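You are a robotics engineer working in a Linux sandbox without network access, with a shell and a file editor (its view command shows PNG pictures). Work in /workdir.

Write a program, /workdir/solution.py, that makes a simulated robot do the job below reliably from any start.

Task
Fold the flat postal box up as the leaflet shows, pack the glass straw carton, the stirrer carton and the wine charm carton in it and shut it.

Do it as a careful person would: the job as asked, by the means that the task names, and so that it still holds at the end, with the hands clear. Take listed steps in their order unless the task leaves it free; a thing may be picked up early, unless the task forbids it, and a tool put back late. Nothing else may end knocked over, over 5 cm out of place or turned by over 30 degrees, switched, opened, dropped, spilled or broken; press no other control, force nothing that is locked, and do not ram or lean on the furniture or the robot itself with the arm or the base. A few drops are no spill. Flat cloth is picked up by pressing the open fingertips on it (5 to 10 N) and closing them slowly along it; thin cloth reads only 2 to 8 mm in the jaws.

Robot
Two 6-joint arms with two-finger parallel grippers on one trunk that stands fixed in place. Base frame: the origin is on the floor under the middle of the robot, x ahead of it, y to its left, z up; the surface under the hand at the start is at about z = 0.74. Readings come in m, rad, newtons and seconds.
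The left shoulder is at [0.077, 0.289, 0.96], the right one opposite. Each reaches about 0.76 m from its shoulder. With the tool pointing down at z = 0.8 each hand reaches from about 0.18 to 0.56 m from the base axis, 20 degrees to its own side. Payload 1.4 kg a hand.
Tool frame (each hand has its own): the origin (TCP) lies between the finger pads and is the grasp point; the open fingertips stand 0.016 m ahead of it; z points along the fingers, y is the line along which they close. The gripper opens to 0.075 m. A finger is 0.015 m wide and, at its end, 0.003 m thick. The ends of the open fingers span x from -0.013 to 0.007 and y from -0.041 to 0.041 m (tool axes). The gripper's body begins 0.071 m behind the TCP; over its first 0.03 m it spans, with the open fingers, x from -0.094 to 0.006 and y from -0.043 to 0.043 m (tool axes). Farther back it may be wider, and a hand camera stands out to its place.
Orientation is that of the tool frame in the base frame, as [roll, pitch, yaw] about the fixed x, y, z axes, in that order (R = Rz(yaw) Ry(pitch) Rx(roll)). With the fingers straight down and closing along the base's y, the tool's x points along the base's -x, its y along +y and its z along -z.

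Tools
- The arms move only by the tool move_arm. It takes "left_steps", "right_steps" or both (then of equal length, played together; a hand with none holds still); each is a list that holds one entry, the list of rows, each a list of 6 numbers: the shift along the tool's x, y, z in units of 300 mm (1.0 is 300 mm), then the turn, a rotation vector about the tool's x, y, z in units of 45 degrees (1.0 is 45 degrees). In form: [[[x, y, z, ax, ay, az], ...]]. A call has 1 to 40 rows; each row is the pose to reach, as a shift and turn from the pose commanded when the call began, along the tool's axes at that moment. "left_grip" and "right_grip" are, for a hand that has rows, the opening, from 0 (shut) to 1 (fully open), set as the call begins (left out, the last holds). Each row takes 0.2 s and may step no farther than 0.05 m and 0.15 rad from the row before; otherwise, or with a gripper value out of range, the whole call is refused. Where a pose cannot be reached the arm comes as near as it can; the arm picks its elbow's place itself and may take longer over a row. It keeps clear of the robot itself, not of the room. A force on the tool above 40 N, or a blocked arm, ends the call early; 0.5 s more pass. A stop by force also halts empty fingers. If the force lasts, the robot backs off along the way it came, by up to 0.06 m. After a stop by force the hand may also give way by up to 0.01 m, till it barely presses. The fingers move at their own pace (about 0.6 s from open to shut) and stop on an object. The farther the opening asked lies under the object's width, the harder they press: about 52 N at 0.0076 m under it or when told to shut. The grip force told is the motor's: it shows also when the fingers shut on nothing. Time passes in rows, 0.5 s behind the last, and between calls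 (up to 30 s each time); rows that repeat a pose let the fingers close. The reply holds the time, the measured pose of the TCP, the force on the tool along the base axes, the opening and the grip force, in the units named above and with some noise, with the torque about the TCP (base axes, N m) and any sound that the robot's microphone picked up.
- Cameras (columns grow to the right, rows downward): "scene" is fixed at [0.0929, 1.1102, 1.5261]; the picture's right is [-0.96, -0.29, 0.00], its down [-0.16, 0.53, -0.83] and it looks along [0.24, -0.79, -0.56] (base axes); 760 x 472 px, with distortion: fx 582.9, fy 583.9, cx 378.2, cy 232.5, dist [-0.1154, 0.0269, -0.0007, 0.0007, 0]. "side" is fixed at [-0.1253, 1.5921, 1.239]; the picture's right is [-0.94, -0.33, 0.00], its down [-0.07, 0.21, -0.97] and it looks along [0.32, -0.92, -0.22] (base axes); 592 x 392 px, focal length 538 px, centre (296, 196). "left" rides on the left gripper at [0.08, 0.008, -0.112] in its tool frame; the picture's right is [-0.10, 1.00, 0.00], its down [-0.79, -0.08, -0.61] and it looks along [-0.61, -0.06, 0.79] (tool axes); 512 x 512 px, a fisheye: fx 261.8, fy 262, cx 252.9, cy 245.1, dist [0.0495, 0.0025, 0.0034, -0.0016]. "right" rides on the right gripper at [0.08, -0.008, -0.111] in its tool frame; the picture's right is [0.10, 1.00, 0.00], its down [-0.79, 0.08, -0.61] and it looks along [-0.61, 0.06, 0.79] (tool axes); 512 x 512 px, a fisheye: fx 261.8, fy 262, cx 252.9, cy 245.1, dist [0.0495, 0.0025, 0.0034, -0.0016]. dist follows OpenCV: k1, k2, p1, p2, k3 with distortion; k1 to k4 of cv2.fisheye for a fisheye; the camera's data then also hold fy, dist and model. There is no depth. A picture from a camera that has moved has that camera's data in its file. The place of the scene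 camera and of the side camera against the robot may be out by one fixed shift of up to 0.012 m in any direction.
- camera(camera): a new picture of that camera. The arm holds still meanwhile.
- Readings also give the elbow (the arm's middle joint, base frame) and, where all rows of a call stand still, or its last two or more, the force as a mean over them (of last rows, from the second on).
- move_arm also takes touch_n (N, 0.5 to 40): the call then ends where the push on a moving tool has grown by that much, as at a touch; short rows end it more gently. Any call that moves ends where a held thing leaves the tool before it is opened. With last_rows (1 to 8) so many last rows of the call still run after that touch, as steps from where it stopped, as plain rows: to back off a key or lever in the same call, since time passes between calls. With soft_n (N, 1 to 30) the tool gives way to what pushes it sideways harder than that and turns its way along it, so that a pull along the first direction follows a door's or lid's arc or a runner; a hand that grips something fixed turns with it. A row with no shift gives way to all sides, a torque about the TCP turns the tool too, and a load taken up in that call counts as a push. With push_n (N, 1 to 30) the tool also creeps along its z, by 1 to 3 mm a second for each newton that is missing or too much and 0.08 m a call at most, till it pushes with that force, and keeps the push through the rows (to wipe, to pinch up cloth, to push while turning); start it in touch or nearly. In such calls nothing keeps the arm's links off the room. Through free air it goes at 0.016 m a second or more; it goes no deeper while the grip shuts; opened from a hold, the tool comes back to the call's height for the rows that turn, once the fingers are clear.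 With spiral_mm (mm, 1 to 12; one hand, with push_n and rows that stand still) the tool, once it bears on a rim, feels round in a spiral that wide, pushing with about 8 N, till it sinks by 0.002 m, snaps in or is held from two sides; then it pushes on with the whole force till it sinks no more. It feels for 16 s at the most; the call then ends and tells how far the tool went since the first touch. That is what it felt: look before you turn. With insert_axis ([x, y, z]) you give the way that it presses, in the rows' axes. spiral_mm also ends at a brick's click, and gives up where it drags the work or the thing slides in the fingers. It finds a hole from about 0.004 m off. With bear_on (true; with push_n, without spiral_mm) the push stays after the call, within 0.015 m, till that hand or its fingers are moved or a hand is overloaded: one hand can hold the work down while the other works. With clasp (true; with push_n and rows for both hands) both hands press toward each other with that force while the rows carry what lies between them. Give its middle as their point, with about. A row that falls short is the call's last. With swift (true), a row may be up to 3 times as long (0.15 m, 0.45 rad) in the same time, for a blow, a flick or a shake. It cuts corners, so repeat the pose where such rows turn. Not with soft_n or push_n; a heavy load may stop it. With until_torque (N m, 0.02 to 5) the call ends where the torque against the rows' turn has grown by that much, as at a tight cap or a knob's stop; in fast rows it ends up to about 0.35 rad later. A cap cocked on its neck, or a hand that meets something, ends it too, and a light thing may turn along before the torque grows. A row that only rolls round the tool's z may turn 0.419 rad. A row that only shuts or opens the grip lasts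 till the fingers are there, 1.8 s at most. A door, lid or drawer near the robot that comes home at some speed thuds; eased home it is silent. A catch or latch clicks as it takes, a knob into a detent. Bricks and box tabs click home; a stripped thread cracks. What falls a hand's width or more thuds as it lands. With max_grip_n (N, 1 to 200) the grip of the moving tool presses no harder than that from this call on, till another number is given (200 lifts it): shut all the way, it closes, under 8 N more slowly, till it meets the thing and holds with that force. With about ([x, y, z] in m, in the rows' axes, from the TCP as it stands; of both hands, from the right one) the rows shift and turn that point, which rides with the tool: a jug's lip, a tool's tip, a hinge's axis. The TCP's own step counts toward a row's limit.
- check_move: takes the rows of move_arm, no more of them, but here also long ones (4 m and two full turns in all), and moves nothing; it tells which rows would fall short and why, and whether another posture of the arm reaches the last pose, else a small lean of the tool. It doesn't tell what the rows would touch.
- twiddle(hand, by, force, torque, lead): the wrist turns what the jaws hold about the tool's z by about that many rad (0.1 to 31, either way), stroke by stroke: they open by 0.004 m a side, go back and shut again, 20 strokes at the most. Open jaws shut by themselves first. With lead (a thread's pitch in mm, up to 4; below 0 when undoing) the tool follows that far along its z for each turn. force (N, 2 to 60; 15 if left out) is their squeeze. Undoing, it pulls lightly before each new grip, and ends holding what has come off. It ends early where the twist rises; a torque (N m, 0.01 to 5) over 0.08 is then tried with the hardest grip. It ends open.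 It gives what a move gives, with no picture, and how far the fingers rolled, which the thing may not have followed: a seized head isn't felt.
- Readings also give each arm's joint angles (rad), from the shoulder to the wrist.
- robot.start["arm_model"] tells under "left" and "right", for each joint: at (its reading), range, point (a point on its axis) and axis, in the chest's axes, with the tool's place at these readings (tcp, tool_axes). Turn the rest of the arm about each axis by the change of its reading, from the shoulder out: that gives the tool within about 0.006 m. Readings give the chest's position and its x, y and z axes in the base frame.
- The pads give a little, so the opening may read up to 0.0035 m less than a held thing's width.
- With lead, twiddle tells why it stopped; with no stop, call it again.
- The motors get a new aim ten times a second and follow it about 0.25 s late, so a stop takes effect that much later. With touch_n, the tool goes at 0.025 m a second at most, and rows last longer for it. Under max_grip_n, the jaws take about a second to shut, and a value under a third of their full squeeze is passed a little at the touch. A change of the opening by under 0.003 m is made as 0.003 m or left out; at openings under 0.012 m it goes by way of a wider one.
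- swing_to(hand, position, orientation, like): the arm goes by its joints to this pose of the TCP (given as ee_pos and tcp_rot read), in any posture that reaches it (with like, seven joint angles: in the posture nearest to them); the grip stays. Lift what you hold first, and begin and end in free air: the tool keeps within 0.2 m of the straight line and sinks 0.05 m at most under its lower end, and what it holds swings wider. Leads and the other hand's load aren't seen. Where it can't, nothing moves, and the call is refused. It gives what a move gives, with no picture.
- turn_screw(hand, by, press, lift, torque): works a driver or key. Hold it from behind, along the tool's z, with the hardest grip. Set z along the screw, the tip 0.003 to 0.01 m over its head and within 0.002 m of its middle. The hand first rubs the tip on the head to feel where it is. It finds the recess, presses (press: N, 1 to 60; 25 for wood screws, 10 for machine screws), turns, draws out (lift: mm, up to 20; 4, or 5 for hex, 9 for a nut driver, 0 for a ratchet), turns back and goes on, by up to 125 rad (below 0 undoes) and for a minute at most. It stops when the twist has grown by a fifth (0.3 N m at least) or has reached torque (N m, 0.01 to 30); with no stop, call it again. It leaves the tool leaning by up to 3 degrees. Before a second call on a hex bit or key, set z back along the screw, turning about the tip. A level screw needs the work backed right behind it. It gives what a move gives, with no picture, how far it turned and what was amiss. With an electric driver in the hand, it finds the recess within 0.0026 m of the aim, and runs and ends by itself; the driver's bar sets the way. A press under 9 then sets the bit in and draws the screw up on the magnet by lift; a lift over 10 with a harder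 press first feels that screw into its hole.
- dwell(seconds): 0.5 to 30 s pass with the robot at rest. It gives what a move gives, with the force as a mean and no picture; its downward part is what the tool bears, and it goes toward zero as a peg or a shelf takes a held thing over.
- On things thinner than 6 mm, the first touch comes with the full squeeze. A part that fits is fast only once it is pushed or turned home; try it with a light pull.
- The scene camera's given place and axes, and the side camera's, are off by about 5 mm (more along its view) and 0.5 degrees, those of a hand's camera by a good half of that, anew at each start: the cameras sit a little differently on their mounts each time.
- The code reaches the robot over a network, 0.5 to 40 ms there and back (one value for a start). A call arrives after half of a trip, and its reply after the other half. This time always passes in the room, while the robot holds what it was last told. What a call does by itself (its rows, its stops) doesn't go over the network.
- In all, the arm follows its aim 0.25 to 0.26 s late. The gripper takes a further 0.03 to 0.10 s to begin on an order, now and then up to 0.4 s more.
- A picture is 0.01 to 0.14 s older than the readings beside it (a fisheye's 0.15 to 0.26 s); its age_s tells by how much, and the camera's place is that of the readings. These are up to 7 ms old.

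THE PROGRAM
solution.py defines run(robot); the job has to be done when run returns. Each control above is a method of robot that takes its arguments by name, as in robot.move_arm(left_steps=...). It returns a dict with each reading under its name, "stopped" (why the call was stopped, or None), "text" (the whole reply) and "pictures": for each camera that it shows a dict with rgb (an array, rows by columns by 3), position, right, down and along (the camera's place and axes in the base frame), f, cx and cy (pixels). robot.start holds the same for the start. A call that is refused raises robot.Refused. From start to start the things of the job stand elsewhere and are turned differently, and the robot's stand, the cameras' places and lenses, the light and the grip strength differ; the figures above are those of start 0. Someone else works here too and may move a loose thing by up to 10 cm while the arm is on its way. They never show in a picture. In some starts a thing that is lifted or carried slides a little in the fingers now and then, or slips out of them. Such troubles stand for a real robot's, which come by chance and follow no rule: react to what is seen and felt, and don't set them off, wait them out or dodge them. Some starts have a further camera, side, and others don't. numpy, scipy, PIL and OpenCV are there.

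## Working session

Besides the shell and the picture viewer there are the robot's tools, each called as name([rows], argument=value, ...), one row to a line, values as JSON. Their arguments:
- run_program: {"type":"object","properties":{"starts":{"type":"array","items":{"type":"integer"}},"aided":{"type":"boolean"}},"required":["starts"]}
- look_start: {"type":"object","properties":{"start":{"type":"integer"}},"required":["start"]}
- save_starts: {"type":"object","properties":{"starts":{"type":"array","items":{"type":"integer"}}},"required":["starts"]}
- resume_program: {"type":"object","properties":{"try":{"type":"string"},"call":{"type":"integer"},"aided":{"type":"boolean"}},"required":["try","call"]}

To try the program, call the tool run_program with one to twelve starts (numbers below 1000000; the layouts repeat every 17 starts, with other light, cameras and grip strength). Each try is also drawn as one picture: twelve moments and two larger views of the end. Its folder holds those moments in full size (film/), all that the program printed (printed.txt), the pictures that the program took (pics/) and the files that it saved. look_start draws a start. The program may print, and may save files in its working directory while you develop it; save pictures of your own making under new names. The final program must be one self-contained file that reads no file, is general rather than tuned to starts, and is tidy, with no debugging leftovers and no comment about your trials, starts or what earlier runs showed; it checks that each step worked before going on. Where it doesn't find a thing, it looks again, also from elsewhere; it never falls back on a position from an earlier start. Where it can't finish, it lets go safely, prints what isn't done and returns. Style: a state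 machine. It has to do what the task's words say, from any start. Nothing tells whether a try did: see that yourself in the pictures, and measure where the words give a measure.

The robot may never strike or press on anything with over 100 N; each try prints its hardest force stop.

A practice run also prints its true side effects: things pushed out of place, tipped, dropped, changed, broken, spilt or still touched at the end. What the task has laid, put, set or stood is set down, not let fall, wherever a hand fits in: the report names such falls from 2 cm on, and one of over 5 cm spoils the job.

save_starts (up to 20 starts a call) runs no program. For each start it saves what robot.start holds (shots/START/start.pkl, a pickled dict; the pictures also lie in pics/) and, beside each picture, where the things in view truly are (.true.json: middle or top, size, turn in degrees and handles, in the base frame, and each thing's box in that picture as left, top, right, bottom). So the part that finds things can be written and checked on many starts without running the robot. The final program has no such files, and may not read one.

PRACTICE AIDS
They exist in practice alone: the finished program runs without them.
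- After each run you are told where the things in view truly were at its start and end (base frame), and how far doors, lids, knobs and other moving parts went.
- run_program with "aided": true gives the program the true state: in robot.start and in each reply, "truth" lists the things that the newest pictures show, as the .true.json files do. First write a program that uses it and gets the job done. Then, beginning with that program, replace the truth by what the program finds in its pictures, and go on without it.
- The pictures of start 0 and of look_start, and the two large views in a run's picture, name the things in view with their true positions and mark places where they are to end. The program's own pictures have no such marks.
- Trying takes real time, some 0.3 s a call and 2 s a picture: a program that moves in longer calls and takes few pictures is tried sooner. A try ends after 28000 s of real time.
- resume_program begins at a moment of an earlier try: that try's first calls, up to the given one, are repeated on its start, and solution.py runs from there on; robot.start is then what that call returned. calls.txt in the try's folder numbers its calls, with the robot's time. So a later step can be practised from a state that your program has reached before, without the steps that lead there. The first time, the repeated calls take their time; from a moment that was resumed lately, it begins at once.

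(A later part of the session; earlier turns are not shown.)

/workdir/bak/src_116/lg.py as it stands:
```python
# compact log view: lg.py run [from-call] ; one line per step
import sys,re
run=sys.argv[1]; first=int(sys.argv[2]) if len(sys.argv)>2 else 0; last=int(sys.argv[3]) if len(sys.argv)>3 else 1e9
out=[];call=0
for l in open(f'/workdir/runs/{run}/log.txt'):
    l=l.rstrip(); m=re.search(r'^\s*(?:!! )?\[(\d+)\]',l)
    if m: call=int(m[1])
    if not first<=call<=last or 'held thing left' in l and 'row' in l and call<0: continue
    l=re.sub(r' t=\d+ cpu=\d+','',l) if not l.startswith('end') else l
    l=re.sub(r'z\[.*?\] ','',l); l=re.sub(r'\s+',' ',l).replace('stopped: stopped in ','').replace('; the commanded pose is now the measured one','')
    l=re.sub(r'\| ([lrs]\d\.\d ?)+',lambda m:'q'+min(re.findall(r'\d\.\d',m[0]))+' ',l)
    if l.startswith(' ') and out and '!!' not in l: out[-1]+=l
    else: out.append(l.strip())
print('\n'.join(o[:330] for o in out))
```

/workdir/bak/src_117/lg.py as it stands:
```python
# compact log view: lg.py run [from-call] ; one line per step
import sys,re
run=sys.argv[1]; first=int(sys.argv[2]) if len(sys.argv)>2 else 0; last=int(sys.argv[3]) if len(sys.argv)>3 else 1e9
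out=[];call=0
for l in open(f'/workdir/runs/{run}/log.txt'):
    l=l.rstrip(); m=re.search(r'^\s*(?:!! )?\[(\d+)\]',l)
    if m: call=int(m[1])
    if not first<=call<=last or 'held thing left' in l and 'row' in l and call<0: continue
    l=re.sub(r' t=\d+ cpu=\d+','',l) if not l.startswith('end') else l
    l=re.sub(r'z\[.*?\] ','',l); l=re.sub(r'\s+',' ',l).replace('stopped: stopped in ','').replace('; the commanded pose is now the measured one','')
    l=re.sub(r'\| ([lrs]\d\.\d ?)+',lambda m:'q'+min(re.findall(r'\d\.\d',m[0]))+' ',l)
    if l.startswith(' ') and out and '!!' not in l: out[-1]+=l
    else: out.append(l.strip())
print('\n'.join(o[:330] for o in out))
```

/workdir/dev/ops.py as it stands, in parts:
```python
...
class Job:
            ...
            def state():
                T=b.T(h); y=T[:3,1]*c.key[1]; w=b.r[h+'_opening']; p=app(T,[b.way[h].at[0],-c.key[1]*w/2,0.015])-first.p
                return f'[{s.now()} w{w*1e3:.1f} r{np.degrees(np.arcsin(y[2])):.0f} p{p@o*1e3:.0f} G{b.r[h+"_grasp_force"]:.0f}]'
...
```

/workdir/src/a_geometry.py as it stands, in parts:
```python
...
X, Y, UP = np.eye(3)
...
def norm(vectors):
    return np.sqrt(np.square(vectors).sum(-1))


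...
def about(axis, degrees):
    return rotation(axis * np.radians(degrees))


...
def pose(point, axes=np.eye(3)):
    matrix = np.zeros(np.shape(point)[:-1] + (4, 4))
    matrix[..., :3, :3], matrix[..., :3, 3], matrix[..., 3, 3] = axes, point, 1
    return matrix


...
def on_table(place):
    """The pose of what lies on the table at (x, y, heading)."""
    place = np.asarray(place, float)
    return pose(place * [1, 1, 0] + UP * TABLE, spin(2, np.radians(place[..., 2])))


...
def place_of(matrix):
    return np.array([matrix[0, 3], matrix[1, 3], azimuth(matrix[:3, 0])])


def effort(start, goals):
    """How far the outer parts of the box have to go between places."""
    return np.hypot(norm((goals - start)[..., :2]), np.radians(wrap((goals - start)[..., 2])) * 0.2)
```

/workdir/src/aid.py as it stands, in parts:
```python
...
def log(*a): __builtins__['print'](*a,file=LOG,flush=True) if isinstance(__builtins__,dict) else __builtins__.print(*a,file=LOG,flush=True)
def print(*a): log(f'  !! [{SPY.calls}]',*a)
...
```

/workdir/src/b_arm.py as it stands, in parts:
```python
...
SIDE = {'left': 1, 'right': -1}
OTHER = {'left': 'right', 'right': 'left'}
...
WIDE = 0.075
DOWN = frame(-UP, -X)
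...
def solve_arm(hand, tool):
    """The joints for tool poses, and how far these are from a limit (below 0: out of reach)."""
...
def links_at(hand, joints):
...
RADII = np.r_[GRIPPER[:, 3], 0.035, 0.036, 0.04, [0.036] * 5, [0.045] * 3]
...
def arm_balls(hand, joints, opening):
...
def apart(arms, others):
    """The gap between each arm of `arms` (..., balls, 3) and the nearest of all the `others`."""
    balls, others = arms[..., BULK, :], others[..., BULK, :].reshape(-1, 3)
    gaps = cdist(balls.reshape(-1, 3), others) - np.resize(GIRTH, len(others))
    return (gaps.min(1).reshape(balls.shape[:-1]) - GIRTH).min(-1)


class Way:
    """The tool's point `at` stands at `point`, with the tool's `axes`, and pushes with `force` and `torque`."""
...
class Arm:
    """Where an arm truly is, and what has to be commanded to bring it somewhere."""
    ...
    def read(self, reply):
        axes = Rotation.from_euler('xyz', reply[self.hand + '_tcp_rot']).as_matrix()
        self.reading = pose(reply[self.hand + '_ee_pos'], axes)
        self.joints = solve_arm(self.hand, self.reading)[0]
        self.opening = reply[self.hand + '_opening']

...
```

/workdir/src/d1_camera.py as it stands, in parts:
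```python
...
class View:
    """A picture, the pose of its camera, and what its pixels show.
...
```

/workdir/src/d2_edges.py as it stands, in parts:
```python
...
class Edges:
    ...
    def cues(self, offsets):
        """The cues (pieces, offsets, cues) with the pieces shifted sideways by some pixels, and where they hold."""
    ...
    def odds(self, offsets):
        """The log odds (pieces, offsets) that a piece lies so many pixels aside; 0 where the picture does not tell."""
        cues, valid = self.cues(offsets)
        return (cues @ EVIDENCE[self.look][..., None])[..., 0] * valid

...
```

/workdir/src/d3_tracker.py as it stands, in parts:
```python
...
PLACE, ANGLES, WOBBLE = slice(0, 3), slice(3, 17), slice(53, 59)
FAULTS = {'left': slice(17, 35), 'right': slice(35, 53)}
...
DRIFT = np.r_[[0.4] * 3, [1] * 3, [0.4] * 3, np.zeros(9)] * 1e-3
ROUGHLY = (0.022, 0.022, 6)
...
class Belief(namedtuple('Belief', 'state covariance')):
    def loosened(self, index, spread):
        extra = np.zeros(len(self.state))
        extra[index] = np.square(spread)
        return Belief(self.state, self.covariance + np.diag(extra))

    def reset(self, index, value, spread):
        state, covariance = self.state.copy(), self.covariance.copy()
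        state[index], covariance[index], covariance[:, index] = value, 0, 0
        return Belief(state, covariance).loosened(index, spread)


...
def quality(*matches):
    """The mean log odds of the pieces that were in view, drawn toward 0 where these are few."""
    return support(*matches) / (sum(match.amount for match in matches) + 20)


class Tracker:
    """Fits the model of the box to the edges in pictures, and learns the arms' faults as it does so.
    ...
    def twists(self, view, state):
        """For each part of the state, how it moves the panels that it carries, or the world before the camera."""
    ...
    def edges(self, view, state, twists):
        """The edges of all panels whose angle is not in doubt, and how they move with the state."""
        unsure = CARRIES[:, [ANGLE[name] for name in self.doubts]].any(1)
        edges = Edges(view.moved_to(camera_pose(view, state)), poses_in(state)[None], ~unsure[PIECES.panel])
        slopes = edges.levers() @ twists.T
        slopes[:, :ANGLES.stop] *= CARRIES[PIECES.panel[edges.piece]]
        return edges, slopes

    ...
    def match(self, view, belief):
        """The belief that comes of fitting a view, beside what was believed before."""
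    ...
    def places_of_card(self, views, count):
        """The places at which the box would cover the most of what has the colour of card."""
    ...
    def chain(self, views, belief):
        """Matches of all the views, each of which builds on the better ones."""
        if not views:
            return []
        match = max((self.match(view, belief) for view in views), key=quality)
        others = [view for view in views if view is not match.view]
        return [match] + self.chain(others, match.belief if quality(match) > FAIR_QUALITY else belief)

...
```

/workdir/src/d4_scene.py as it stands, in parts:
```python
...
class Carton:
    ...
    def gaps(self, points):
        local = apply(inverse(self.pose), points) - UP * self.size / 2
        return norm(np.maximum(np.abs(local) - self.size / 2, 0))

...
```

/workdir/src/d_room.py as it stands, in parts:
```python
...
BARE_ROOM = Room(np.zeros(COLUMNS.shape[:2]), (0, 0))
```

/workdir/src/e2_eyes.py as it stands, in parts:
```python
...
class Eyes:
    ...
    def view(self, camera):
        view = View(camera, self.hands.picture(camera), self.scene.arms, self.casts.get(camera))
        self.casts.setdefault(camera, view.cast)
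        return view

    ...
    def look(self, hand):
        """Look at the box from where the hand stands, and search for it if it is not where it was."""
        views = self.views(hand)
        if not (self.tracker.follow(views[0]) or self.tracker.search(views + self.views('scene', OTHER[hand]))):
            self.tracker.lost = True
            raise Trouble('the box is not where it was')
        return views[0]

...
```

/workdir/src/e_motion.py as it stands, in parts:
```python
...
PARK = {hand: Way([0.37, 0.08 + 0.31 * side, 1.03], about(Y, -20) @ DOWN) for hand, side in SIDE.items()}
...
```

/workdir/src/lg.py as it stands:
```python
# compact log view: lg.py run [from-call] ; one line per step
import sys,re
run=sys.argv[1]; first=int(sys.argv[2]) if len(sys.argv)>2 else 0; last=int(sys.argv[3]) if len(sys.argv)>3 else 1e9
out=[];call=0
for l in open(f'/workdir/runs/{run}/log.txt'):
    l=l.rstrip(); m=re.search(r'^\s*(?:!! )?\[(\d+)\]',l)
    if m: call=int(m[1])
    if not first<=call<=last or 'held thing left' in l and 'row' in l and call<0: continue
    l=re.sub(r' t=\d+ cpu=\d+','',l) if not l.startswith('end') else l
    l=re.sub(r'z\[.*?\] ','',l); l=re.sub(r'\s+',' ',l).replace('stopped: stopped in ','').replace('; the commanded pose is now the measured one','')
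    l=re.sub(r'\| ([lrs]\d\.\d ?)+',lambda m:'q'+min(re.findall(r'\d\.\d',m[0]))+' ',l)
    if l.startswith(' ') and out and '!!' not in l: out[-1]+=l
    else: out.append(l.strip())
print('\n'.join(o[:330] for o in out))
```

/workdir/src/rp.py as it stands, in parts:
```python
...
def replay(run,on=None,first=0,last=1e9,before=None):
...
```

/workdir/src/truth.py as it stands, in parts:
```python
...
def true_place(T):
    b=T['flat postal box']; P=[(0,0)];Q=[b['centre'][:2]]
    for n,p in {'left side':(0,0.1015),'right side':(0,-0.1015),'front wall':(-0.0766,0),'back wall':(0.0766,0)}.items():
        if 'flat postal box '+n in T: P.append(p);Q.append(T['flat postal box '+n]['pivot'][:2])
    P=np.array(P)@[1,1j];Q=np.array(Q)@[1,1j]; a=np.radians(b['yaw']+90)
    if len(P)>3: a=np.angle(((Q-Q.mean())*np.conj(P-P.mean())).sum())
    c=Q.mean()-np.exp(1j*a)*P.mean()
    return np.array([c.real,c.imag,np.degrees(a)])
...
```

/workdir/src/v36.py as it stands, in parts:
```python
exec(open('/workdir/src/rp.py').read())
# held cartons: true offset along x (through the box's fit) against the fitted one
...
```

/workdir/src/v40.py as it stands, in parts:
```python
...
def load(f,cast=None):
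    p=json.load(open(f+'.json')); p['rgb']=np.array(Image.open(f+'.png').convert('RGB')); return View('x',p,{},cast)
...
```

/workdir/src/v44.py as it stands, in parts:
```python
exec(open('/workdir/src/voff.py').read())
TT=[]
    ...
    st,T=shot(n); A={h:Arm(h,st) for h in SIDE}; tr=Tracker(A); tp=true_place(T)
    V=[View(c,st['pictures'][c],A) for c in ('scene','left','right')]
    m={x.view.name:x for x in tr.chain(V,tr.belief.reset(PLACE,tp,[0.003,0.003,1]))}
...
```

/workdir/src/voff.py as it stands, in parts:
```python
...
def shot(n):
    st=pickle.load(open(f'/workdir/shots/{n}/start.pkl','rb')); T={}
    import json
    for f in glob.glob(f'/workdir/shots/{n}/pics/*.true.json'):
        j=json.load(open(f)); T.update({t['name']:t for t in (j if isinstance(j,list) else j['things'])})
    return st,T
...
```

View /workdir/runs/119_start84/film.png

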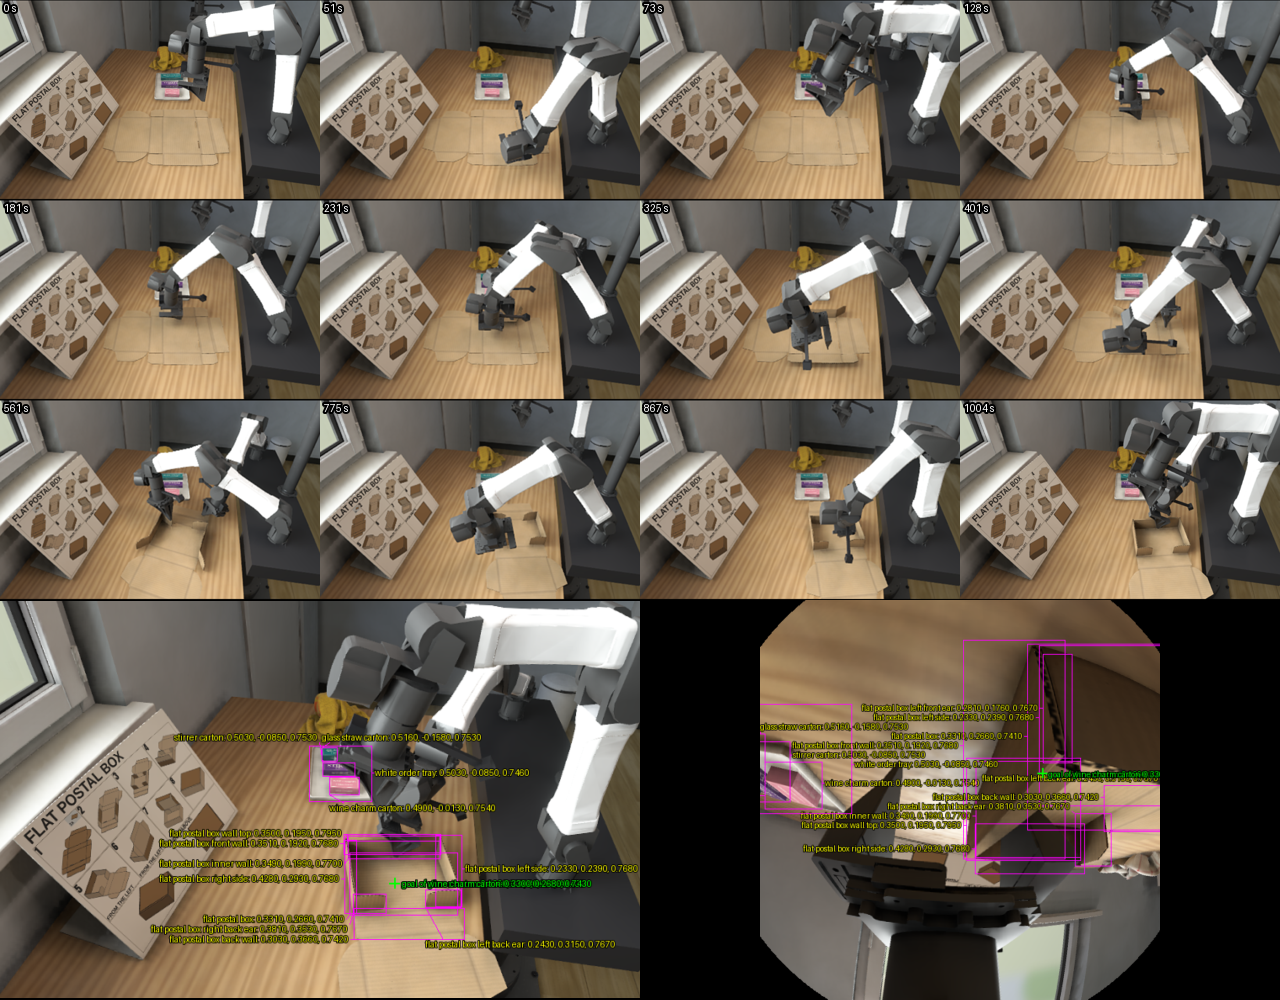

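```bash
cd /workdir/src; python3 lg.py 119_start88 480 | cut -c1-420; python3 tr.py 119_start88 545 566 front,top,inner | cut -c1-220; sed -n 555,564p ../runs/119_start88/calls.txt | cut -c1-200
```

```text
[490] rolling the front wall
[490] sliding the box -> ^90 | side_r 92/89 q0.8 err -4 -5 -0.3 [545] row 3 (right hand): the held thing left the tool [549] row 2 (right hand): the held thing left the tool [562] row 8 (right hand): the arm was blocked
!! [562] In state fold_front: stopped in row 8 (right hand): the arm was blocked.
[572] seating the front wall plan 0.8 r at [ 0.36 0.27 117.83] plan 2.0 l at [ 0.36 0.28 117.32] -> ^90 | front 90/90 top 86/70 inner 94/108 q0.4 err -3 -5 -0.2
[586] clamping the front wall [603] heard: click, click plan 2.0 l at [ 0.35 0.28 117.67] -> ^90 | front 90/90 q0.6 err -2 -5 0.0
[612] seating the front wall plan 2.0 l at [ 0.35 0.28 118.55] -> ^90 | front 90/90 q0.6 err -3 -5 -0.0
[625] lifting wing_l
[625] sliding the box -> ^90 | side_r 90/90 q0.9 err -3 -5 -0.1 plan 1.9 l at [ 0.54 0.19 159.87] -> ^32 | wing_l 12/13 q1.1 err -3 -5 0.4
[660] lifting wing_l plan 1.9 l at [ 0.54 0.19 160.15] -> ^47 | wing_l 23/23 q1.1 err -3 -6 0.0
[682] folding wing_l plan 1.6 r at [ 0.54 0.18 160.45] -> ^163 | wing_l 98/96 q0.9 err -4 -7 -0.1
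[717] lifting wing_r plan 2.0 l at [ 0.54 0.18 160.21] -> ^29 | wing_r 11/11 q0.9 err -4 -8 -0.7
[740] lifting wing_r plan 2.0 l at [ 0.54 0.18 160.19] -> ^46 | wing_r 21/22 q0.9 err -5 -8 -0.7
[762] folding wing_r plan 1.3 l at [ 0.54 0.18 160.04] -> ^162 | wing_r 95/96 q0.9 err -4 -7 -0.5
[799] raising the back wall
[799] sliding the box -> ^90 | side_r 90/90 q0.9 err -5 -7 -0.5 plan 0.9 l at [ 0.39 0.19 94.78] -> ^80 ^2 | back 34/34 lid -0/-0 q0.8 err -4 -8 0.1
[848] bending flap plan 1.1 l at [ 0.39 0.19 93.79] -> ^135 | flap 80/80 q1.0 err -3 -5 -0.4
[871] packing the glass straw carton [876] glass s True err [-2. -6. 0.] -0 tilt 0 [881] row 20 (left hand): the held thing left the tool
!! [881] In state pack: stopped in row 20 (left hand): the held thing left the tool.
[885] packing the glass straw carton [900] glass s False
!! [903] In state pack: the jaws missed the glass straw carton.
[909] packing the glass straw carton [922] glass s True err [ -2. -10. 1.] -0 tilt 90 grip slid [0. 0. 0.] [0. 0. 0.] grip slid [0. 0. 0.] [0. 0. 0.]
[946] packing the stirrer carton
[946] sliding the box plan 2.0 l at [ 0.39 0.19 93.32] plan -0.7 l at [ 0.39 0.19 93.26] plan 1.5 l at [ 0.41 0.19 74.43] -> ^90 | side_r 89/89 q0.9 err -4 -4 -0.3 [964] stirrer True err [-7. -7. 0.] -0 tilt 0 [968] row 6 (right hand): the held thing left the tool
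!! [968] In state pack: stopped in row 6 (right hand): the held thing left the tool.
[972] packing the stirrer carton [987] stirrer True err [-6. -7. 0.] 0 tilt 0 grip slid [0. 0. 0.] [0. 0. 0.] grip slid [0. 0. 0.] [0. 0. 0.]
[1012] packing the wine charm carton [1016] wine ch True err [-6. -8. 0.] 0 tilt 0 grip slid [0. 0. 0.] [0. 0. 0.] grip slid [0. 0. 0.] [0. 0. 0.]
[1043] shutting the lid [1081] sees into box False plan 1.5 r at [ 0.33 0.17 93.92] plan 1.5 r at [ 0.33 0.17 93.65] plan 1.3 r at [ 0.34 0.17 93.74] plan 1.6 l at [ 0.33 0.17 93.9 ] -> ^91 ^95 ^101 | back 90/88 lid 93/95 flap 87/85 q0.7 err -3 -5 -0.4
end [1089] t=1910 cpu=89 ear_rf=90 side_r=90 inner=94 top=85 front=90 ear_rb=92 back=88 ear_lf=90 side_l=90 ear_lb=92 lid=95 wing_r=95 flap=85 wing_l=96
545 mo 90 98 42 box(1.2,-6.6,0.4) | l [55.4 0.2 1. ] e[-4.7 -1.2 6.7] F[ 0. 0. -15.] o0.0 | r [-38.1 18.2 5.1] e[-1.7 1.3 16.9] F[ 3.9 -0. -4. ] o40.0 
546 mo 90 98 42 box(2.2,-6.5,0.5) 
547 mo 90 98 44 box(2.2,-6.5,0.5) | r [-38.1 21.3 1.6] e[ 2.4 -1.1 6.3] F[ 3.9 -0. -4. ] o40.3 
548 mo 90 98 44 box(2.2,-6.5,0.5) | r [-38.1 24.7 5.5] e[nan nan nan] F[ 3.9 -0. -4. ] o40.2 
549 mo 90 98 45 box(2.7,-7.8,0.5) | r [-78.1 25. 7. ] e[ 2.1 -5.7 1.4] F[ 0. 0. -3.] o40.0 
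550 mo 90 98 45 box(2.2,-6.0,0.3) 
551 mo 90 98 46 box(2.0,-5.7,0.2) | l [55.4 0.2 21. ] e[ 2.4 3.2 -2.1] F[0. 0. 0.] o0.0 
552 mo 90 98 46 box(1.6,-4.8,0.1) | l [ 98.1 -66. 290. ] e[ 51.2 -112.7 -7.5] F[0. 0. 0.] o0.0 
553 mo 90 98 46 box(1.2,-4.6,0.0) 
554 sw 90 98 46 box(1.2,-4.6,0.0) 
555 mo 89 97 58 box(4.8,-4.2,0.0) | r [-78.1 25. 7. ] e[nan nan nan] F[ 0. 0. -3.] o31.2 
556 mo 89 83 82 box(7.5,-4.7,0.3) | r [-78.1 25. 7. ] e[nan nan nan] F[ 0. 0. -3.] o21.4 
557 mo 89 71 102 box(8.5,-4.6,0.1) | r [-78.1 25. 7. ] e[ 8.3 -1.2 -0.5] F[ 0. 0. -3.] o14.1 
558 mo 90 72 108 box(3.6,-4.2,0.0) | r [-83.1 25. 7. ] e[ 5.9 -0.7 -1.1] F[ 0. 0. -3.] o8.8 
559 mo 90 70 107 box(1.9,-4.2,0.0) | r [-83.1 25. 7. ] e[ 0.9 -2.2 -1. ] F[ 0. 0. -3.] o13.9 
560 mo 90 70 107 box(1.1,-3.5,-0.0) | r [-78.9 24.3 13. ] e[ 0.4 1.9 -0.1] F[0. 0. 0.] o13.9 
561 mo 90 70 109 box(3.2,-3.8,0.0) | r [-78.9 24.3 13. ] e[ 3.7 -2.5 5.9] F[0. 0. 0.] o10.2 
562 mo 90 69 109 box(5.1,-7.0,0.0) | r [-78.9 24.3 13. ] e[nan nan nan] F[ 0. 0. -18.] o10.2 
563 mo 90 69 109 box(3.9,-5.0,-0.0) | l [ 92.9 -65.6 288.9] e[0. 0. 0.1] F[0. 0. 0.] o0.0 | r [-69.5 23.4 9.3] e[-0.4 2.9 -2.9] F[0. 0. 0.] o10.2 
564 mo 90 70 109 box(5.8,-5.4,-0.1) | r [-69.5 23.4 9.3] e[-4. 1.9 -3. ] F[0. 0. 0.] o32.2 
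565 mo 90 70 109 box(5.8,-5.4,-0.1) | r [-70. 43.5 91.8] e[ -1.2 8.8 -13. ] F[0. 0. 0.] o32.2 
566 mo 90 70 109 box(5.8,-5.4,-0.1) | r [-173.3 30.1 89.1] e[ -0.9 7.2 -12.3] F[0. 0. 0.] o75.0 
555 1050.7 s move_arm
556 1052.0 s move_arm
557 1053.2 s move_arm
558 1054.6 s move_arm
559 1055.9 s move_arm
560 1056.9 s move_arm
561 1058.2 s move_arm
562 1060.9 s move_arm
563 1061.7 s move_arm
564 1063.0 s move_arm
```

```bash
cd /workdir/src; cat > t42.py <<'E'
exec(open('/workdir/src/ld.py').read())
J={h:[] for h in SIDE}; tag={h:[] for h in SIDE}
for run in sorted(sum([glob.glob('/workdir/runs/'+a+'*') for a in sys.argv[1:]],[])):
    try: R=pickle.load(open(run+'/rec.pkl','rb'))
    except: continue
    for k in R:
        for h in SIDE:
            if norm(k['ways'][OTHER[h]]['point']-PARK[OTHER[h]].point)<0.003:
                J[h].append(pose(k['r'][h+'_ee_pos'],Rotation.from_euler('xyz',k['r'][h+'_tcp_rot']).as_matrix())); tag[h].append((run[-11:],k['call']))
for h in SIDE:
    o=OTHER[h]; s=SIDE[o]; B=arm_balls(h,solve_arm(h,np.array(J[h]))[0],0.04); print(h,len(B))
    for x,y,z,turn in ((0.37,0.31,1.03,0),(0.35,0.40,1.03,0),(0.33,0.45,1.03,0),(0.33,0.45,1.03,30),(0.30,0.48,1.03,30),(0.3,0.5,1.05,40)):
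        w=Way([x,0.08+y*s,z],about(UP,turn*s)@about(Y,-20)@DOWN); j,m=solve_arm(o,w.tool)
        g=apart(B,arm_balls(o,j,WIDE)); i=g.argsort()
        print('  ',w.point,turn,'margin',round(m,2),'gaps',np.percentile(g,[0,0.1,1,5]),tag[h][i[0]],'room',(BARE_ROOM.gaps(arm_balls(o,j,WIDE))-RADII).min().round(3),j)
E
python3 t42.py 115 117 118 119
```

```text
left 10655
   [ 0.37 -0.23  1.03] 0 margin 0.3 gaps [0.031 0.056 0.093 0.156] ('118_start47', 195) room 0.064 [0.237 0.032 1.534 1.236 1.651 0.224]
   [ 0.35 -0.32  1.03] 0 margin 0.31 gaps [0.098 0.137 0.179 0.24 ] ('118_start47', 173) room 0.063 [-0.074 -0.075  1.639  1.23   1.545 -0.07 ]
   [ 0.33 -0.37  1.03] 0 margin 0.29 gaps [0.144 0.173 0.228 0.289] ('118_start47', 173) room 0.063 [-0.274 -0.113  1.672  1.246  1.478 -0.258]
   [ 0.33 -0.37  1.03] 30 margin 0.29 gaps [0.142 0.165 0.221 0.287] ('117_start43', 13) room 0.063 [-0.232 -0.112  1.671  1.247  1.669  0.275]
   [ 0.3  -0.4   1.03] 30 margin 0.29 gaps [0.173 0.194 0.248 0.319] ('118_start47', 173) room 0.061 [-0.384 -0.187  1.735  1.248  1.619  0.132]
   [ 0.3  -0.42  1.05] 40 margin 0.21 gaps [0.176 0.204 0.257 0.337] ('117_start43', 13) room 0.063 [-0.444 -0.13   1.604  1.329  1.657  0.239]
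right 4548
   [0.37 0.39 1.03] 0 margin 0.29 gaps [0.077 0.084 0.102 0.122] ('115_start37', 32) room 0.064 [-0.302  0.054  1.51   1.243  1.469 -0.284]
   [0.35 0.48 1.03] 0 margin 0.24 gaps [0.086 0.09  0.125 0.178] ('119_start88', 32) room 0.065 [-0.589  0.148  1.402  1.298  1.38  -0.561]
   [0.33 0.53 1.03] 0 margin 0.19 gaps [0.088 0.097 0.13  0.183] ('119_start88', 32) room 0.069 [-0.745  0.22   1.313  1.347  1.337 -0.714]
   [0.33 0.53 1.03] 30 margin 0.29 gaps [0.089 0.095 0.13  0.183] ('119_start88', 32) room 0.067 [-0.717  0.174  1.376  1.249  1.505 -0.182]
   [0.3  0.56 1.03] 30 margin 0.27 gaps [0.095 0.101 0.136 0.189] ('119_start88', 32) room 0.067 [-0.844  0.177  1.372  1.261  1.463 -0.302]
   [0.3  0.58 1.05] 40 margin 0.18 gaps [0.094 0.105 0.137 0.19 ] ('119_start88', 32) room 0.072 [-0.872  0.26   1.187  1.351  1.512 -0.163]
```

```bash
cd /workdir/src; cat > t43.py <<'E'
exec(open('/workdir/src/ld.py').read())
R=pickle.load(open(f'/workdir/runs/{sys.argv[1]}/rec.pkl','rb'))
for k in R:
    if k['call'] in map(int,sys.argv[2:]):
        T={h:pose(k['r'][h+'_ee_pos'],Rotation.from_euler('xyz',k['r'][h+'_tcp_rot']).as_matrix()) for h in SIDE}
        J={h:solve_arm(h,T[h])[0] for h in SIDE}; B={h:arm_balls(h,J[h],0.02) for h in SIDE}
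        g=BARE_ROOM.gaps(B['right'])-RADII; L=links_at('right',J['right'])
        print(k['call'],'J',J['right'],'read',np.round(k['r']['right_joint angles'],2),'\n  elbow',L.elbow,k['r']['right_elbow'],'wrist',L.wrist,'centre',L.centre,'tcp',T['right'][:3,3],'x',T['right'][:3,0],'z',T['right'][:3,2])
        print('  body gap',g.min().round(3),g.argmin(),len(g),B['right'][g.argmin()],'apart',apart(B['right'],B['left']).round(3),'F',k['r']['right_contact_force'])
E
python3 t43.py 119_start84 504 508 520 521 522 525 528; python3 t43.py 119_start88 560 561 562; grep -h "would meet" ../runs/*/log.txt | cut -c1-60 | wc -l;  grep -l "would meet" ../runs/*/log.txt
```

```text
504 J [1.122 1.117 0.949 0.626 1.958 0.769] read [1.12 1.12 0.   0.95 0.62 1.96 0.77] 
  elbow [ 0.172 -0.068  1.076] [0.1711, -0.068, 1.0759] wrist [0.277 0.152 1.012] centre [0.291 0.181 0.945] tcp [0.341 0.205 0.782] x [-0.811 -0.201 -0.549] z [ 0.515  0.199 -0.834]
  body gap 0.011 41 53 [0.211 0.165 0.834] apart 0.135 F [1.1, -2.9, 2.2]
508 J [1.131 1.132 0.967 0.607 1.938 0.782] read [1.13 1.13 0.   0.97 0.61 1.94 0.78] 
  elbow [ 0.17  -0.066  1.072] [0.1698, -0.066, 1.072] wrist [0.273 0.153 1.001] centre [0.287 0.181 0.934] tcp [0.332 0.206 0.77 ] x [-0.824 -0.206 -0.529] z [ 0.492  0.204 -0.846]
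  body gap 0.001 41 53 [0.204 0.165 0.825] apart 0.141 F [3.8, 4.3, 16.1]
520 J [1.151 1.135 0.93  0.648 1.955 0.792] read [1.15 1.14 0.   0.93 0.65 1.96 0.79] 
  elbow [ 0.166 -0.063  1.071] [0.1662, -0.063, 1.0709] wrist [0.265 0.16  1.008] centre [0.278 0.188 0.941] tcp [0.325 0.211 0.777] x [-0.818 -0.213 -0.535] z [ 0.499  0.199 -0.843]
  body gap -0.009 41 53 [0.196 0.17  0.831] apart 0.137 F [0.4, 1.2, 20.1]
521 J [1.153 1.133 0.925 0.646 1.96  0.793] read [1.15 1.13 0.   0.92 0.65 1.96 0.79] 
  elbow [ 0.165 -0.063  1.072] [0.1651, -0.0629, 1.0719] wrist [0.264 0.16  1.01 ] centre [0.277 0.189 0.943] tcp [0.326 0.214 0.78 ] x [-0.814 -0.209 -0.542] z [ 0.506  0.204 -0.838]
  body gap -0.009 41 53 [0.197 0.172 0.833] apart 0.135 F [1.4, 3.2, 17.6]
522 J [1.152 1.134 0.924 0.648 1.958 0.793] read [1.15 1.13 0.   0.92 0.65 1.96 0.79] 
  elbow [ 0.165 -0.063  1.072] [0.1651, -0.0629, 1.0719] wrist [0.265 0.16  1.01 ] centre [0.277 0.189 0.943] tcp [0.326 0.213 0.78 ] x [-0.815 -0.209 -0.54 ] z [ 0.504  0.203 -0.839]
  body gap -0.009 41 53 [0.197 0.172 0.833] apart 0.135 F [1.1, 2.7, 17.6]
525 J [1.152 1.14  0.94  0.664 1.962 0.796] read [1.15 1.14 0.   0.94 0.66 1.96 0.8 ] 
  elbow [ 0.166 -0.063  1.07 ] [0.1658, -0.063, 1.07] wrist [0.265 0.16  1.003] centre [0.276 0.186 0.935] tcp [0.322 0.205 0.77 ] x [-0.823 -0.224 -0.523] z [ 0.494  0.172 -0.852]
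  body gap -0.009 41 53 [0.194 0.165 0.827] apart 0.141 F [-0.9, -5.0, 15.9]
528 J [1.147 1.14  0.931 0.701 1.982 0.799] read [1.15 1.14 0.   0.93 0.7  1.98 0.8 ] 
  elbow [ 0.167 -0.063  1.07 ] [0.1668, -0.063, 1.07] wrist [0.267 0.159 1.005] centre [0.278 0.184 0.936] tcp [0.325 0.196 0.771] x [-0.824 -0.228 -0.519] z [ 0.501  0.137 -0.855]
  body gap -0.009 41 53 [0.196 0.161 0.828] apart 0.142 F [0.2, -3.7, 18.0]
560 J [1.081 1.174 0.856 0.601 1.811 0.551] read [1.08 1.17 0.   0.86 0.6  1.81 0.55] 
  elbow [ 0.184 -0.067  1.062] [0.1838, -0.0671, 1.062] wrist [0.3   0.15  1.007] centre [0.317 0.182 0.942] tcp [0.355 0.217 0.778] x [-0.77  -0.364 -0.524] z [ 0.433  0.307 -0.848]
  body gap 0.031 41 53 [0.238 0.15  0.834] apart 0.138 F [-5.4, -11.3, 0.9]
561 J [1.082 1.176 0.854 0.598 1.81  0.552] read [1.08 1.18 0.   0.86 0.6  1.81 0.55] 
  elbow [ 0.184 -0.067  1.062] [0.1838, -0.0671, 1.062] wrist [0.3   0.15  1.007] centre [0.317 0.182 0.942] tcp [0.355 0.218 0.778] x [-0.769 -0.361 -0.527] z [ 0.434  0.31  -0.846]
  body gap 0.031 41 53 [0.238 0.151 0.834] apart 0.137 F [-2.6, -4.5, 0.7]
562 J [1.083 1.177 0.882 0.552 1.811 0.557] read [1.08 1.18 0.   0.88 0.55 1.81 0.56] 
  elbow [ 0.184 -0.067  1.061] [0.1841, -0.067, 1.0611] wrist [0.298 0.149 1.   ] centre [0.316 0.182 0.936] tcp [0.356 0.221 0.773] x [-0.767 -0.349 -0.539] z [ 0.441  0.323 -0.837]
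  body gap 0.031 41 53 [0.238 0.153 0.826] apart 0.14 F [1.0, -0.7, 0.1]
166
../runs/012_start0/log.txt
../runs/026_start0/log.txt
../runs/031_start0/log.txt
../runs/039_start0/log.txt
../runs/045_start0/log.txt
../runs/088_start0/log.txt
../runs/090_start0/log.txt
../runs/091_start0/log.txt
../runs/095_start5/log.txt
../runs/101_start9/log.txt
../runs/103_start8/log.txt
../runs/107_start12/log.txt
../runs/107_start3/log.txt
../runs/107_start4/log.txt
../runs/109_start1/log.txt
../runs/109_start22/log.txt
../runs/110_start19/log.txt
../runs/110_start24/log.txt
../runs/110_start32/log.txt
../runs/110_start34/log.txt
../runs/119_start84/log.txt
```

```bash
cd /workdir/src; cat > v45.py <<'E'
# true and false fits per view: keep the odds profiles
exec(open('/workdir/src/voff.py').read())
import os
part=int(sys.argv[1]); out=[]
N=sorted(int(d) for d in os.listdir('/workdir/shots') if d.isdigit())
OFF=np.arange(-12.,13); rng=np.random.default_rng(part)
for n in N[part::2]:
    st,T=shot(n); A={h:Arm(h,st) for h in SIDE}; tr=Tracker(A); tp=true_place(T)
    V=[View(c,st['pictures'][c],A) for c in ('scene','left','right')]
    P=[('true',tp,[0.003,0.003,1])]+[('false',p,ROUGHLY) for p in tr.places_of_card(V,14) if effort(tp,p)>0.09][:3]
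    P+=[('alike',place_of(on_table(tp)@pose(X*s,about(UP,t))),ROUGHLY) for s,t in ((0,180),(0.055,180),(0,90),(0.055,0))]
    P+=[('false',np.array([0.05,0,0.]),ROUGHLY),('false',tp+[0,-0.3,40],ROUGHLY)]
    for kind,p,sp in P:
        for m in tr.chain(V,tr.belief.reset(PLACE,p,sp)) if kind=='true' else [tr.match(v,tr.belief.reset(PLACE,p,sp)) for v in V]:
            ed,_=tr.edges(m.view,m.belief.state,tr.twists(m.view,m.belief.state)); c,valid=ed.cues(OFF); k=ed.weight>0
            out.append(dict(n=n,kind=kind,cam=m.view.name,err=effort(tp,m.belief.state[:3]),q=quality(m),amount=m.amount,look=ed.look[k],w=ed.weight[k],odds=np.float16(ed.odds(OFF)[k]),valid=valid[k]))
pickle.dump(out,open(f'/tmp/z{part}.pkl','wb'))
E
time (OMP_NUM_THREADS=1 python3 v45.py 0 & OMP_NUM_THREADS=1 python3 v45.py 1; wait)
```

```text
real	3m27.823s
user	6m45.995s
sys	0m2.249s
```

```bash
cd /workdir/src; cat > v46.py <<'E'
import pickle,numpy as np
np.set_printoptions(precision=2,suppress=True,linewidth=200)
D=sum([pickle.load(open(f'/tmp/z{p}.pkl','rb')) for p in (0,1)],[])
def z(d,mode):
    o=np.float32(d['odds']); w=d['w']; v=d['valid']
    if not len(w): return 0
    top=o[:,11:14].max(1)
    if mode=='rank':
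        mx=np.maximum(np.maximum(o[:,:-2],o[:,1:-1]),o[:,2:]); idx=np.r_[0:8,15:23]
        s=(top[:,None]>mx[:,idx]).mean(1)*2-1
    elif mode=='rank6':
        mx=np.maximum(np.maximum(o[:,:-2],o[:,1:-1]),o[:,2:]); idx=np.r_[3:8,15:20]
        s=(top[:,None]>mx[:,idx]).mean(1)*2-1
    elif mode=='best':
        s=(np.abs(o[:,4:21].argmax(1)-8)<=1)*1.2-0.2
    elif mode=='best6':
        s=(np.abs(o[:,6:19].argmax(1)-6)<=1)*1.3-0.3
    elif mode=='z':
        idx=np.r_[0:10,15:25]; s=np.clip((top-o[:,idx].mean(1))/(o[:,idx].std(1)+0.05)-0.7,-2,3)/2
    elif mode=='diff':
        t=np.log(0.15+0.85*np.exp(np.minimum(np.maximum(np.maximum(o[:,:-2],o[:,1:-1]),o[:,2:])-0.3,3.5))); idx=np.r_[0:8,15:23]
        s=t[:,11]-t[:,idx].mean(1)
    return s@w/(w.sum()+20)
for mode in ('q','rank','rank6','best','best6','z','diff'):
    print(mode)
    for cam in ('left','scene','right'):
        s=''
        for kind in ('true','alike','false'):
            x=[d['q'] if mode=='q' else z(d,mode) for d in D if d['cam']==cam and d['kind']==kind and (d['err']>0.04 or kind=='true') and d['amount']>(60 if kind=='true' else 0)]
            s+=f" {kind} {len(x)} {np.percentile(x,[0,3,10,50] if kind=='true' else [50,90,99,100])}"
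        print('  ',cam,s)
E
python3 v46.py
```

```text
q
   left  true 117 [0.06 0.25 0.39 0.64] alike 378 [0.12 0.43 0.61 0.69] false 583 [-0.17  0.09  0.35  0.55]
   scene  true 116 [0.19 0.46 0.6  0.9 ] alike 376 [0.32 0.72 0.92 1.01] false 584 [-0.09  0.09  0.31  0.72]
   right  true 84 [-0.06  0.11  0.34  0.63] alike 394 [0.16 0.58 0.85 1.03] false 581 [-0.04  0.23  0.43  0.63]
rank
   left  true 117 [0.72 0.73 0.75 0.79] alike 378 [0.52 0.63 0.68 0.71] false 583 [0.18 0.33 0.45 0.72]
   scene  true 116 [0.64 0.71 0.77 0.86] alike 376 [0.55 0.64 0.72 0.73] false 584 [0.19 0.3  0.48 0.63]
   right  true 84 [0.13 0.21 0.53 0.77] alike 394 [0.36 0.61 0.67 0.71] false 581 [0.18 0.34 0.46 0.62]
rank6
   left  true 117 [0.69 0.71 0.73 0.77] alike 378 [0.51 0.62 0.67 0.69] false 583 [0.18 0.31 0.42 0.69]
   scene  true 116 [0.68 0.72 0.76 0.85] alike 376 [0.55 0.64 0.71 0.73] false 584 [0.18 0.3  0.46 0.63]
   right  true 84 [0.18 0.21 0.56 0.76] alike 394 [0.37 0.62 0.68 0.71] false 581 [0.19 0.33 0.48 0.62]
best
   left  true 117 [0.58 0.62 0.63 0.67] alike 378 [0.44 0.55 0.6  0.62] false 583 [0.16 0.25 0.32 0.56]
   scene  true 116 [0.6  0.65 0.7  0.77] alike 376 [0.51 0.62 0.67 0.68] false 584 [0.16 0.24 0.37 0.62]
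   right  true 84 [0.18 0.23 0.49 0.69] alike 394 [0.31 0.58 0.68 0.69] false 581 [0.18 0.28 0.42 0.63]
best6
   left  true 117 [0.56 0.6  0.61 0.66] alike 378 [0.42 0.53 0.58 0.61] false 583 [0.14 0.22 0.32 0.55]
   scene  true 116 [0.58 0.65 0.69 0.77] alike 376 [0.5  0.6  0.65 0.67] false 584 [0.14 0.22 0.36 0.6 ]
   right  true 84 [0.17 0.22 0.55 0.69] alike 394 [0.28 0.58 0.66 0.68] false 581 [0.16 0.27 0.41 0.63]
z
   left  true 117 [0.83 0.88 0.92 0.99] alike 378 [0.61 0.79 0.83 0.85] false 583 [0.19 0.38 0.51 0.81]
   scene  true 116 [0.57 0.88 0.97 1.13] alike 376 [0.72 0.87 0.93 0.97] false 584 [0.24 0.39 0.55 0.86]
   right  true 84 [0.2  0.21 0.53 0.95] alike 394 [0.44 0.78 0.91 0.92] false 581 [0.18 0.4  0.61 0.8 ]
diff
   left  true 117 [0.84 1.   1.12 1.37] alike 378 [0.85 1.14 1.28 1.39] false 583 [0.45 0.64 0.9  1.02]
   scene  true 116 [0.78 1.09 1.26 1.58] alike 376 [0.96 1.37 1.58 1.71] false 584 [0.38 0.59 0.84 1.41]
   right  true 84 [0.39 0.55 0.88 1.32] alike 394 [0.72 1.22 1.43 1.47] false 581 [0.45 0.71 0.93 1.27]
```

```bash
cd /workdir/src; cat > v47.py <<'E'
exec(open('/workdir/src/rp.py').read())
OFF=np.arange(-12.,13); rng=np.random.default_rng(0); out=[]
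def keep(tr,m,kind,cur,run,err):
    ed,_=tr.edges(m.view,m.belief.state,tr.twists(m.view,m.belief.state)); c,valid=ed.cues(OFF); k=ed.weight>0
    out.append(dict(n=run,call=cur[3]['call'],kind=kind,cam=m.view.name,err=err,q=quality(m),amount=m.amount,look=ed.look[k],w=ed.weight[k],odds=np.float16(ed.odds(OFF)[k]),valid=valid[k],doubts=list(tr.doubts),ang=tr.belief.state[ANGLES].copy()))
def before(name,a,sc,cur):
    if name!='follow': return
    tr=sc.tracker; view=a[0]; b=tr.belief.loosened(FAULTS[view.name],DRIFT); m=tr.match(view,b); keep(tr,m,'true',cur,run,0)
    if rng.random()<0.5:
        t=rng.random()*6.28; r=rng.uniform(0.04,0.1); p=b.state[PLACE]+[r*np.cos(t),r*np.sin(t),rng.normal()*8]
        bb=Belief(np.r_[p,b.state[3:]],b.covariance)
        for kind,bel in (('false',bb),('loose',bb.loosened(PLACE,ROUGHLY))):
            f=tr.match(view,bel); keep(tr,f,kind,cur,run,effort(m.belief.state[:3],f.belief.state[:3]))
for run in sys.argv[2:]: replay(run,before=before)
pickle.dump(out,open(f'/tmp/y{sys.argv[1]}.pkl','wb'))
E
time (OMP_NUM_THREADS=1 python3 v47.py 0 119_start55 119_start56 119_start57 118_start47 118_start48 118_start49 & OMP_NUM_THREADS=1 python3 v47.py 1 119_start59 119_start67 119_start88 118_start50 118_start51 118_start52; wait)
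sed -e "s#/tmp/z#/tmp/y#" -e "s/('true','alike','false')/('true','loose','false')/" -e "s/for cam in ('left','scene','right')/for cam in ('left','right')/" -e "s/>0.04 or/>0.02 or/" -e "s/(60 if kind/(0 if kind/" -e "s/\[0,3,10,50\]/[0,0.5,3,10,50]/" v46.py > v48.py; python3 v48.py
```

```text
q
   left  true 1166 [-0.58  0.36  0.51  0.62  0.92] loose 420 [-0.14  0.2   0.45  0.76] false 612 [-0.57 -0.26  0.11  0.44]
   right  true 342 [0.07 0.27 0.55 0.7  1.03] loose 113 [-0.14  0.14  0.38  0.42] false 182 [-0.59 -0.32  0.08  0.27]
rank
   left  true 1166 [-0.01  0.29  0.47  0.54  0.66] loose 420 [0.18 0.33 0.41 0.5 ] false 612 [-0.    0.13  0.32  0.43]
   right  true 342 [0.07 0.47 0.53 0.58 0.67] loose 113 [0.18 0.3  0.39 0.41] false 182 [-0.01  0.11  0.27  0.32]
rank6
   left  true 1166 [-0.03  0.31  0.45  0.53  0.66] loose 420 [0.17 0.32 0.42 0.48] false 612 [0.   0.13 0.29 0.42]
   right  true 342 [0.08 0.47 0.51 0.57 0.66] loose 113 [0.18 0.3  0.4  0.41] false 182 [0.   0.11 0.27 0.29]
best
   left  true 1166 [0.01 0.28 0.39 0.45 0.59] loose 420 [0.15 0.28 0.35 0.39] false 612 [0.01 0.1  0.24 0.33]
   right  true 342 [0.04 0.4  0.43 0.48 0.59] loose 113 [0.17 0.26 0.39 0.42] false 182 [0.01 0.09 0.2  0.24]
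best6
   left  true 1166 [-0.04  0.25  0.38  0.46  0.59] loose 420 [0.13 0.27 0.36 0.4 ] false 612 [-0.01  0.09  0.24  0.32]
   right  true 342 [0.03 0.39 0.43 0.48 0.59] loose 113 [0.14 0.25 0.38 0.4 ] false 182 [-0.01  0.09  0.17  0.23]
z
   left  true 1166 [-0.11  0.34  0.53  0.62  0.78] loose 420 [0.14 0.34 0.46 0.63] false 612 [-0.09  0.07  0.27  0.5 ]
   right  true 342 [-0.03  0.52  0.58  0.66  0.79] loose 113 [0.14 0.29 0.41 0.42] false 182 [-0.1   0.05  0.25  0.28]
diff
   left  true 1166 [0.04 0.94 1.11 1.26 1.57] loose 420 [0.44 0.75 0.95 1.51] false 612 [0.05 0.32 0.67 1.05]
   right  true 342 [0.55 0.86 1.12 1.31 1.69] loose 113 [0.46 0.74 1.1  1.19] false 182 [0.05 0.3  0.75 0.79]
real	5m58.047s
user	11m33.832s
sys	0m2.910s
```

```bash
cd /workdir/src; cat > v49.py <<'E'
import pickle,numpy as np
from collections import defaultdict
np.set_printoptions(precision=2,suppress=True,linewidth=200)
def sup(d,k,r0):
    o=np.float32(d['odds']); w=d['w']; s=d['q']*(d['amount']+20)
    if not len(w) or not k: return s
    mx=np.maximum(np.maximum(o[:,:-2],o[:,1:-1]),o[:,2:]); idx=np.r_[2:8,15:21]
    r=(mx[:,11:12]>mx[:,idx]).mean(1)*2-1
    return max(s,k*(r-r0)@w)
Z=sum([pickle.load(open(f'/tmp/z{p}.pkl','rb')) for p in (0,1)],[]); Y=sum([pickle.load(open(f'/tmp/y{p}.pkl','rb')) for p in (0,1)],[])
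for k,r0 in ((0,0),(2,0.4),(2,0.35),(1.6,0.35),(2.5,0.42)):
    print(k,r0)
    for D,kinds,e in ((Z,('true','alike','false'),0.04),(Y,('true','loose','false'),0.02)):
        s=''
        for kind in kinds:
            x=np.array([sup(d,k,r0)/(d['amount']+20) for d in D if d['kind']==kind and (d['err']>e or kind=='true') and d['amount']>(60 if kind=='true' and D is Z else 0)])
            s+=f" {kind} {np.percentile(x,[0,0.5,3,10,50] if kind=='true' else [50,90,99,100])} >.3:{(x>0.3).mean():.3f}"
        print('  ',s)
    # margins of the true place over its look-alikes
    by=defaultdict(list)
    for d in Z: by[d['n']].append(d)
    M=[]
    for n,L in by.items():
        H=[L[i:i+3] for i in range(0,len(L),3)]; t=sum(sup(d,k,r0) for d in H[0])
        M.append(max(sum(sup(d,k,r0) for d in h) for h in H[1:] if min(d['err'] for d in h)>0.04)/t)
    print('   rival/true',np.percentile(M,[50,90,99,100]))
E
python3 v49.py
```

```text
0 0
    true [-0.06  0.07  0.25  0.41  0.73] >.3:0.959 alike [0.2  0.59 0.86 1.03] >.3:0.348 false [-0.1   0.14  0.41  0.72] >.3:0.028
    true [-0.58  0.33  0.51  0.63  0.94] >.3:0.997 loose [-0.14  0.2   0.43  0.76] >.3:0.047 false [-0.58 -0.27  0.12  0.44] >.3:0.003
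   rival/true [0.48 0.58 0.61 0.63]
2 0.4
    true [-0.06  0.1   0.51  0.75  0.89] >.3:0.984 alike [0.33 0.63 0.86 1.03] >.3:0.529 false [-0.09  0.16  0.43  0.72] >.3:0.031
    true [-0.58  0.41  0.56  0.66  0.94] >.3:0.998 loose [-0.13  0.2   0.43  0.76] >.3:0.049 false [-0.55 -0.26  0.12  0.44] >.3:0.003
   rival/true [0.54 0.62 0.67 0.68]
2 0.35
    true [-0.06  0.1   0.58  0.84  0.96] >.3:0.984 alike [0.39 0.68 0.86 1.03] >.3:0.573 false [-0.07  0.17  0.44  0.78] >.3:0.035
    true [-0.58  0.41  0.59  0.69  0.94] >.3:0.998 loose [-0.12  0.2   0.43  0.76] >.3:0.049 false [-0.52 -0.24  0.12  0.44] >.3:0.003
   rival/true [0.56 0.64 0.7  0.7 ]
1.6 0.35
    true [-0.06  0.1   0.51  0.69  0.81] >.3:0.984 alike [0.33 0.61 0.86 1.03] >.3:0.537 false [-0.07  0.16  0.43  0.72] >.3:0.032
    true [-0.53  0.41  0.55  0.64  0.94] >.3:0.998 loose [-0.1   0.2   0.43  0.76] >.3:0.049 false [-0.45 -0.22  0.12  0.44] >.3:0.003
   rival/true [0.56 0.64 0.69 0.7 ]
2.5 0.42
    true [-0.06  0.1   0.58  0.9   1.04] >.3:0.984 alike [0.35 0.69 0.9  1.03] >.3:0.543 false [-0.1   0.16  0.43  0.82] >.3:0.034
    true [-0.58  0.41  0.59  0.69  0.95] >.3:0.998 loose [-0.13  0.2   0.43  0.76] >.3:0.049 false [-0.57 -0.27  0.12  0.44] >.3:0.003
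   rival/true [0.5  0.61 0.65 0.66]
```

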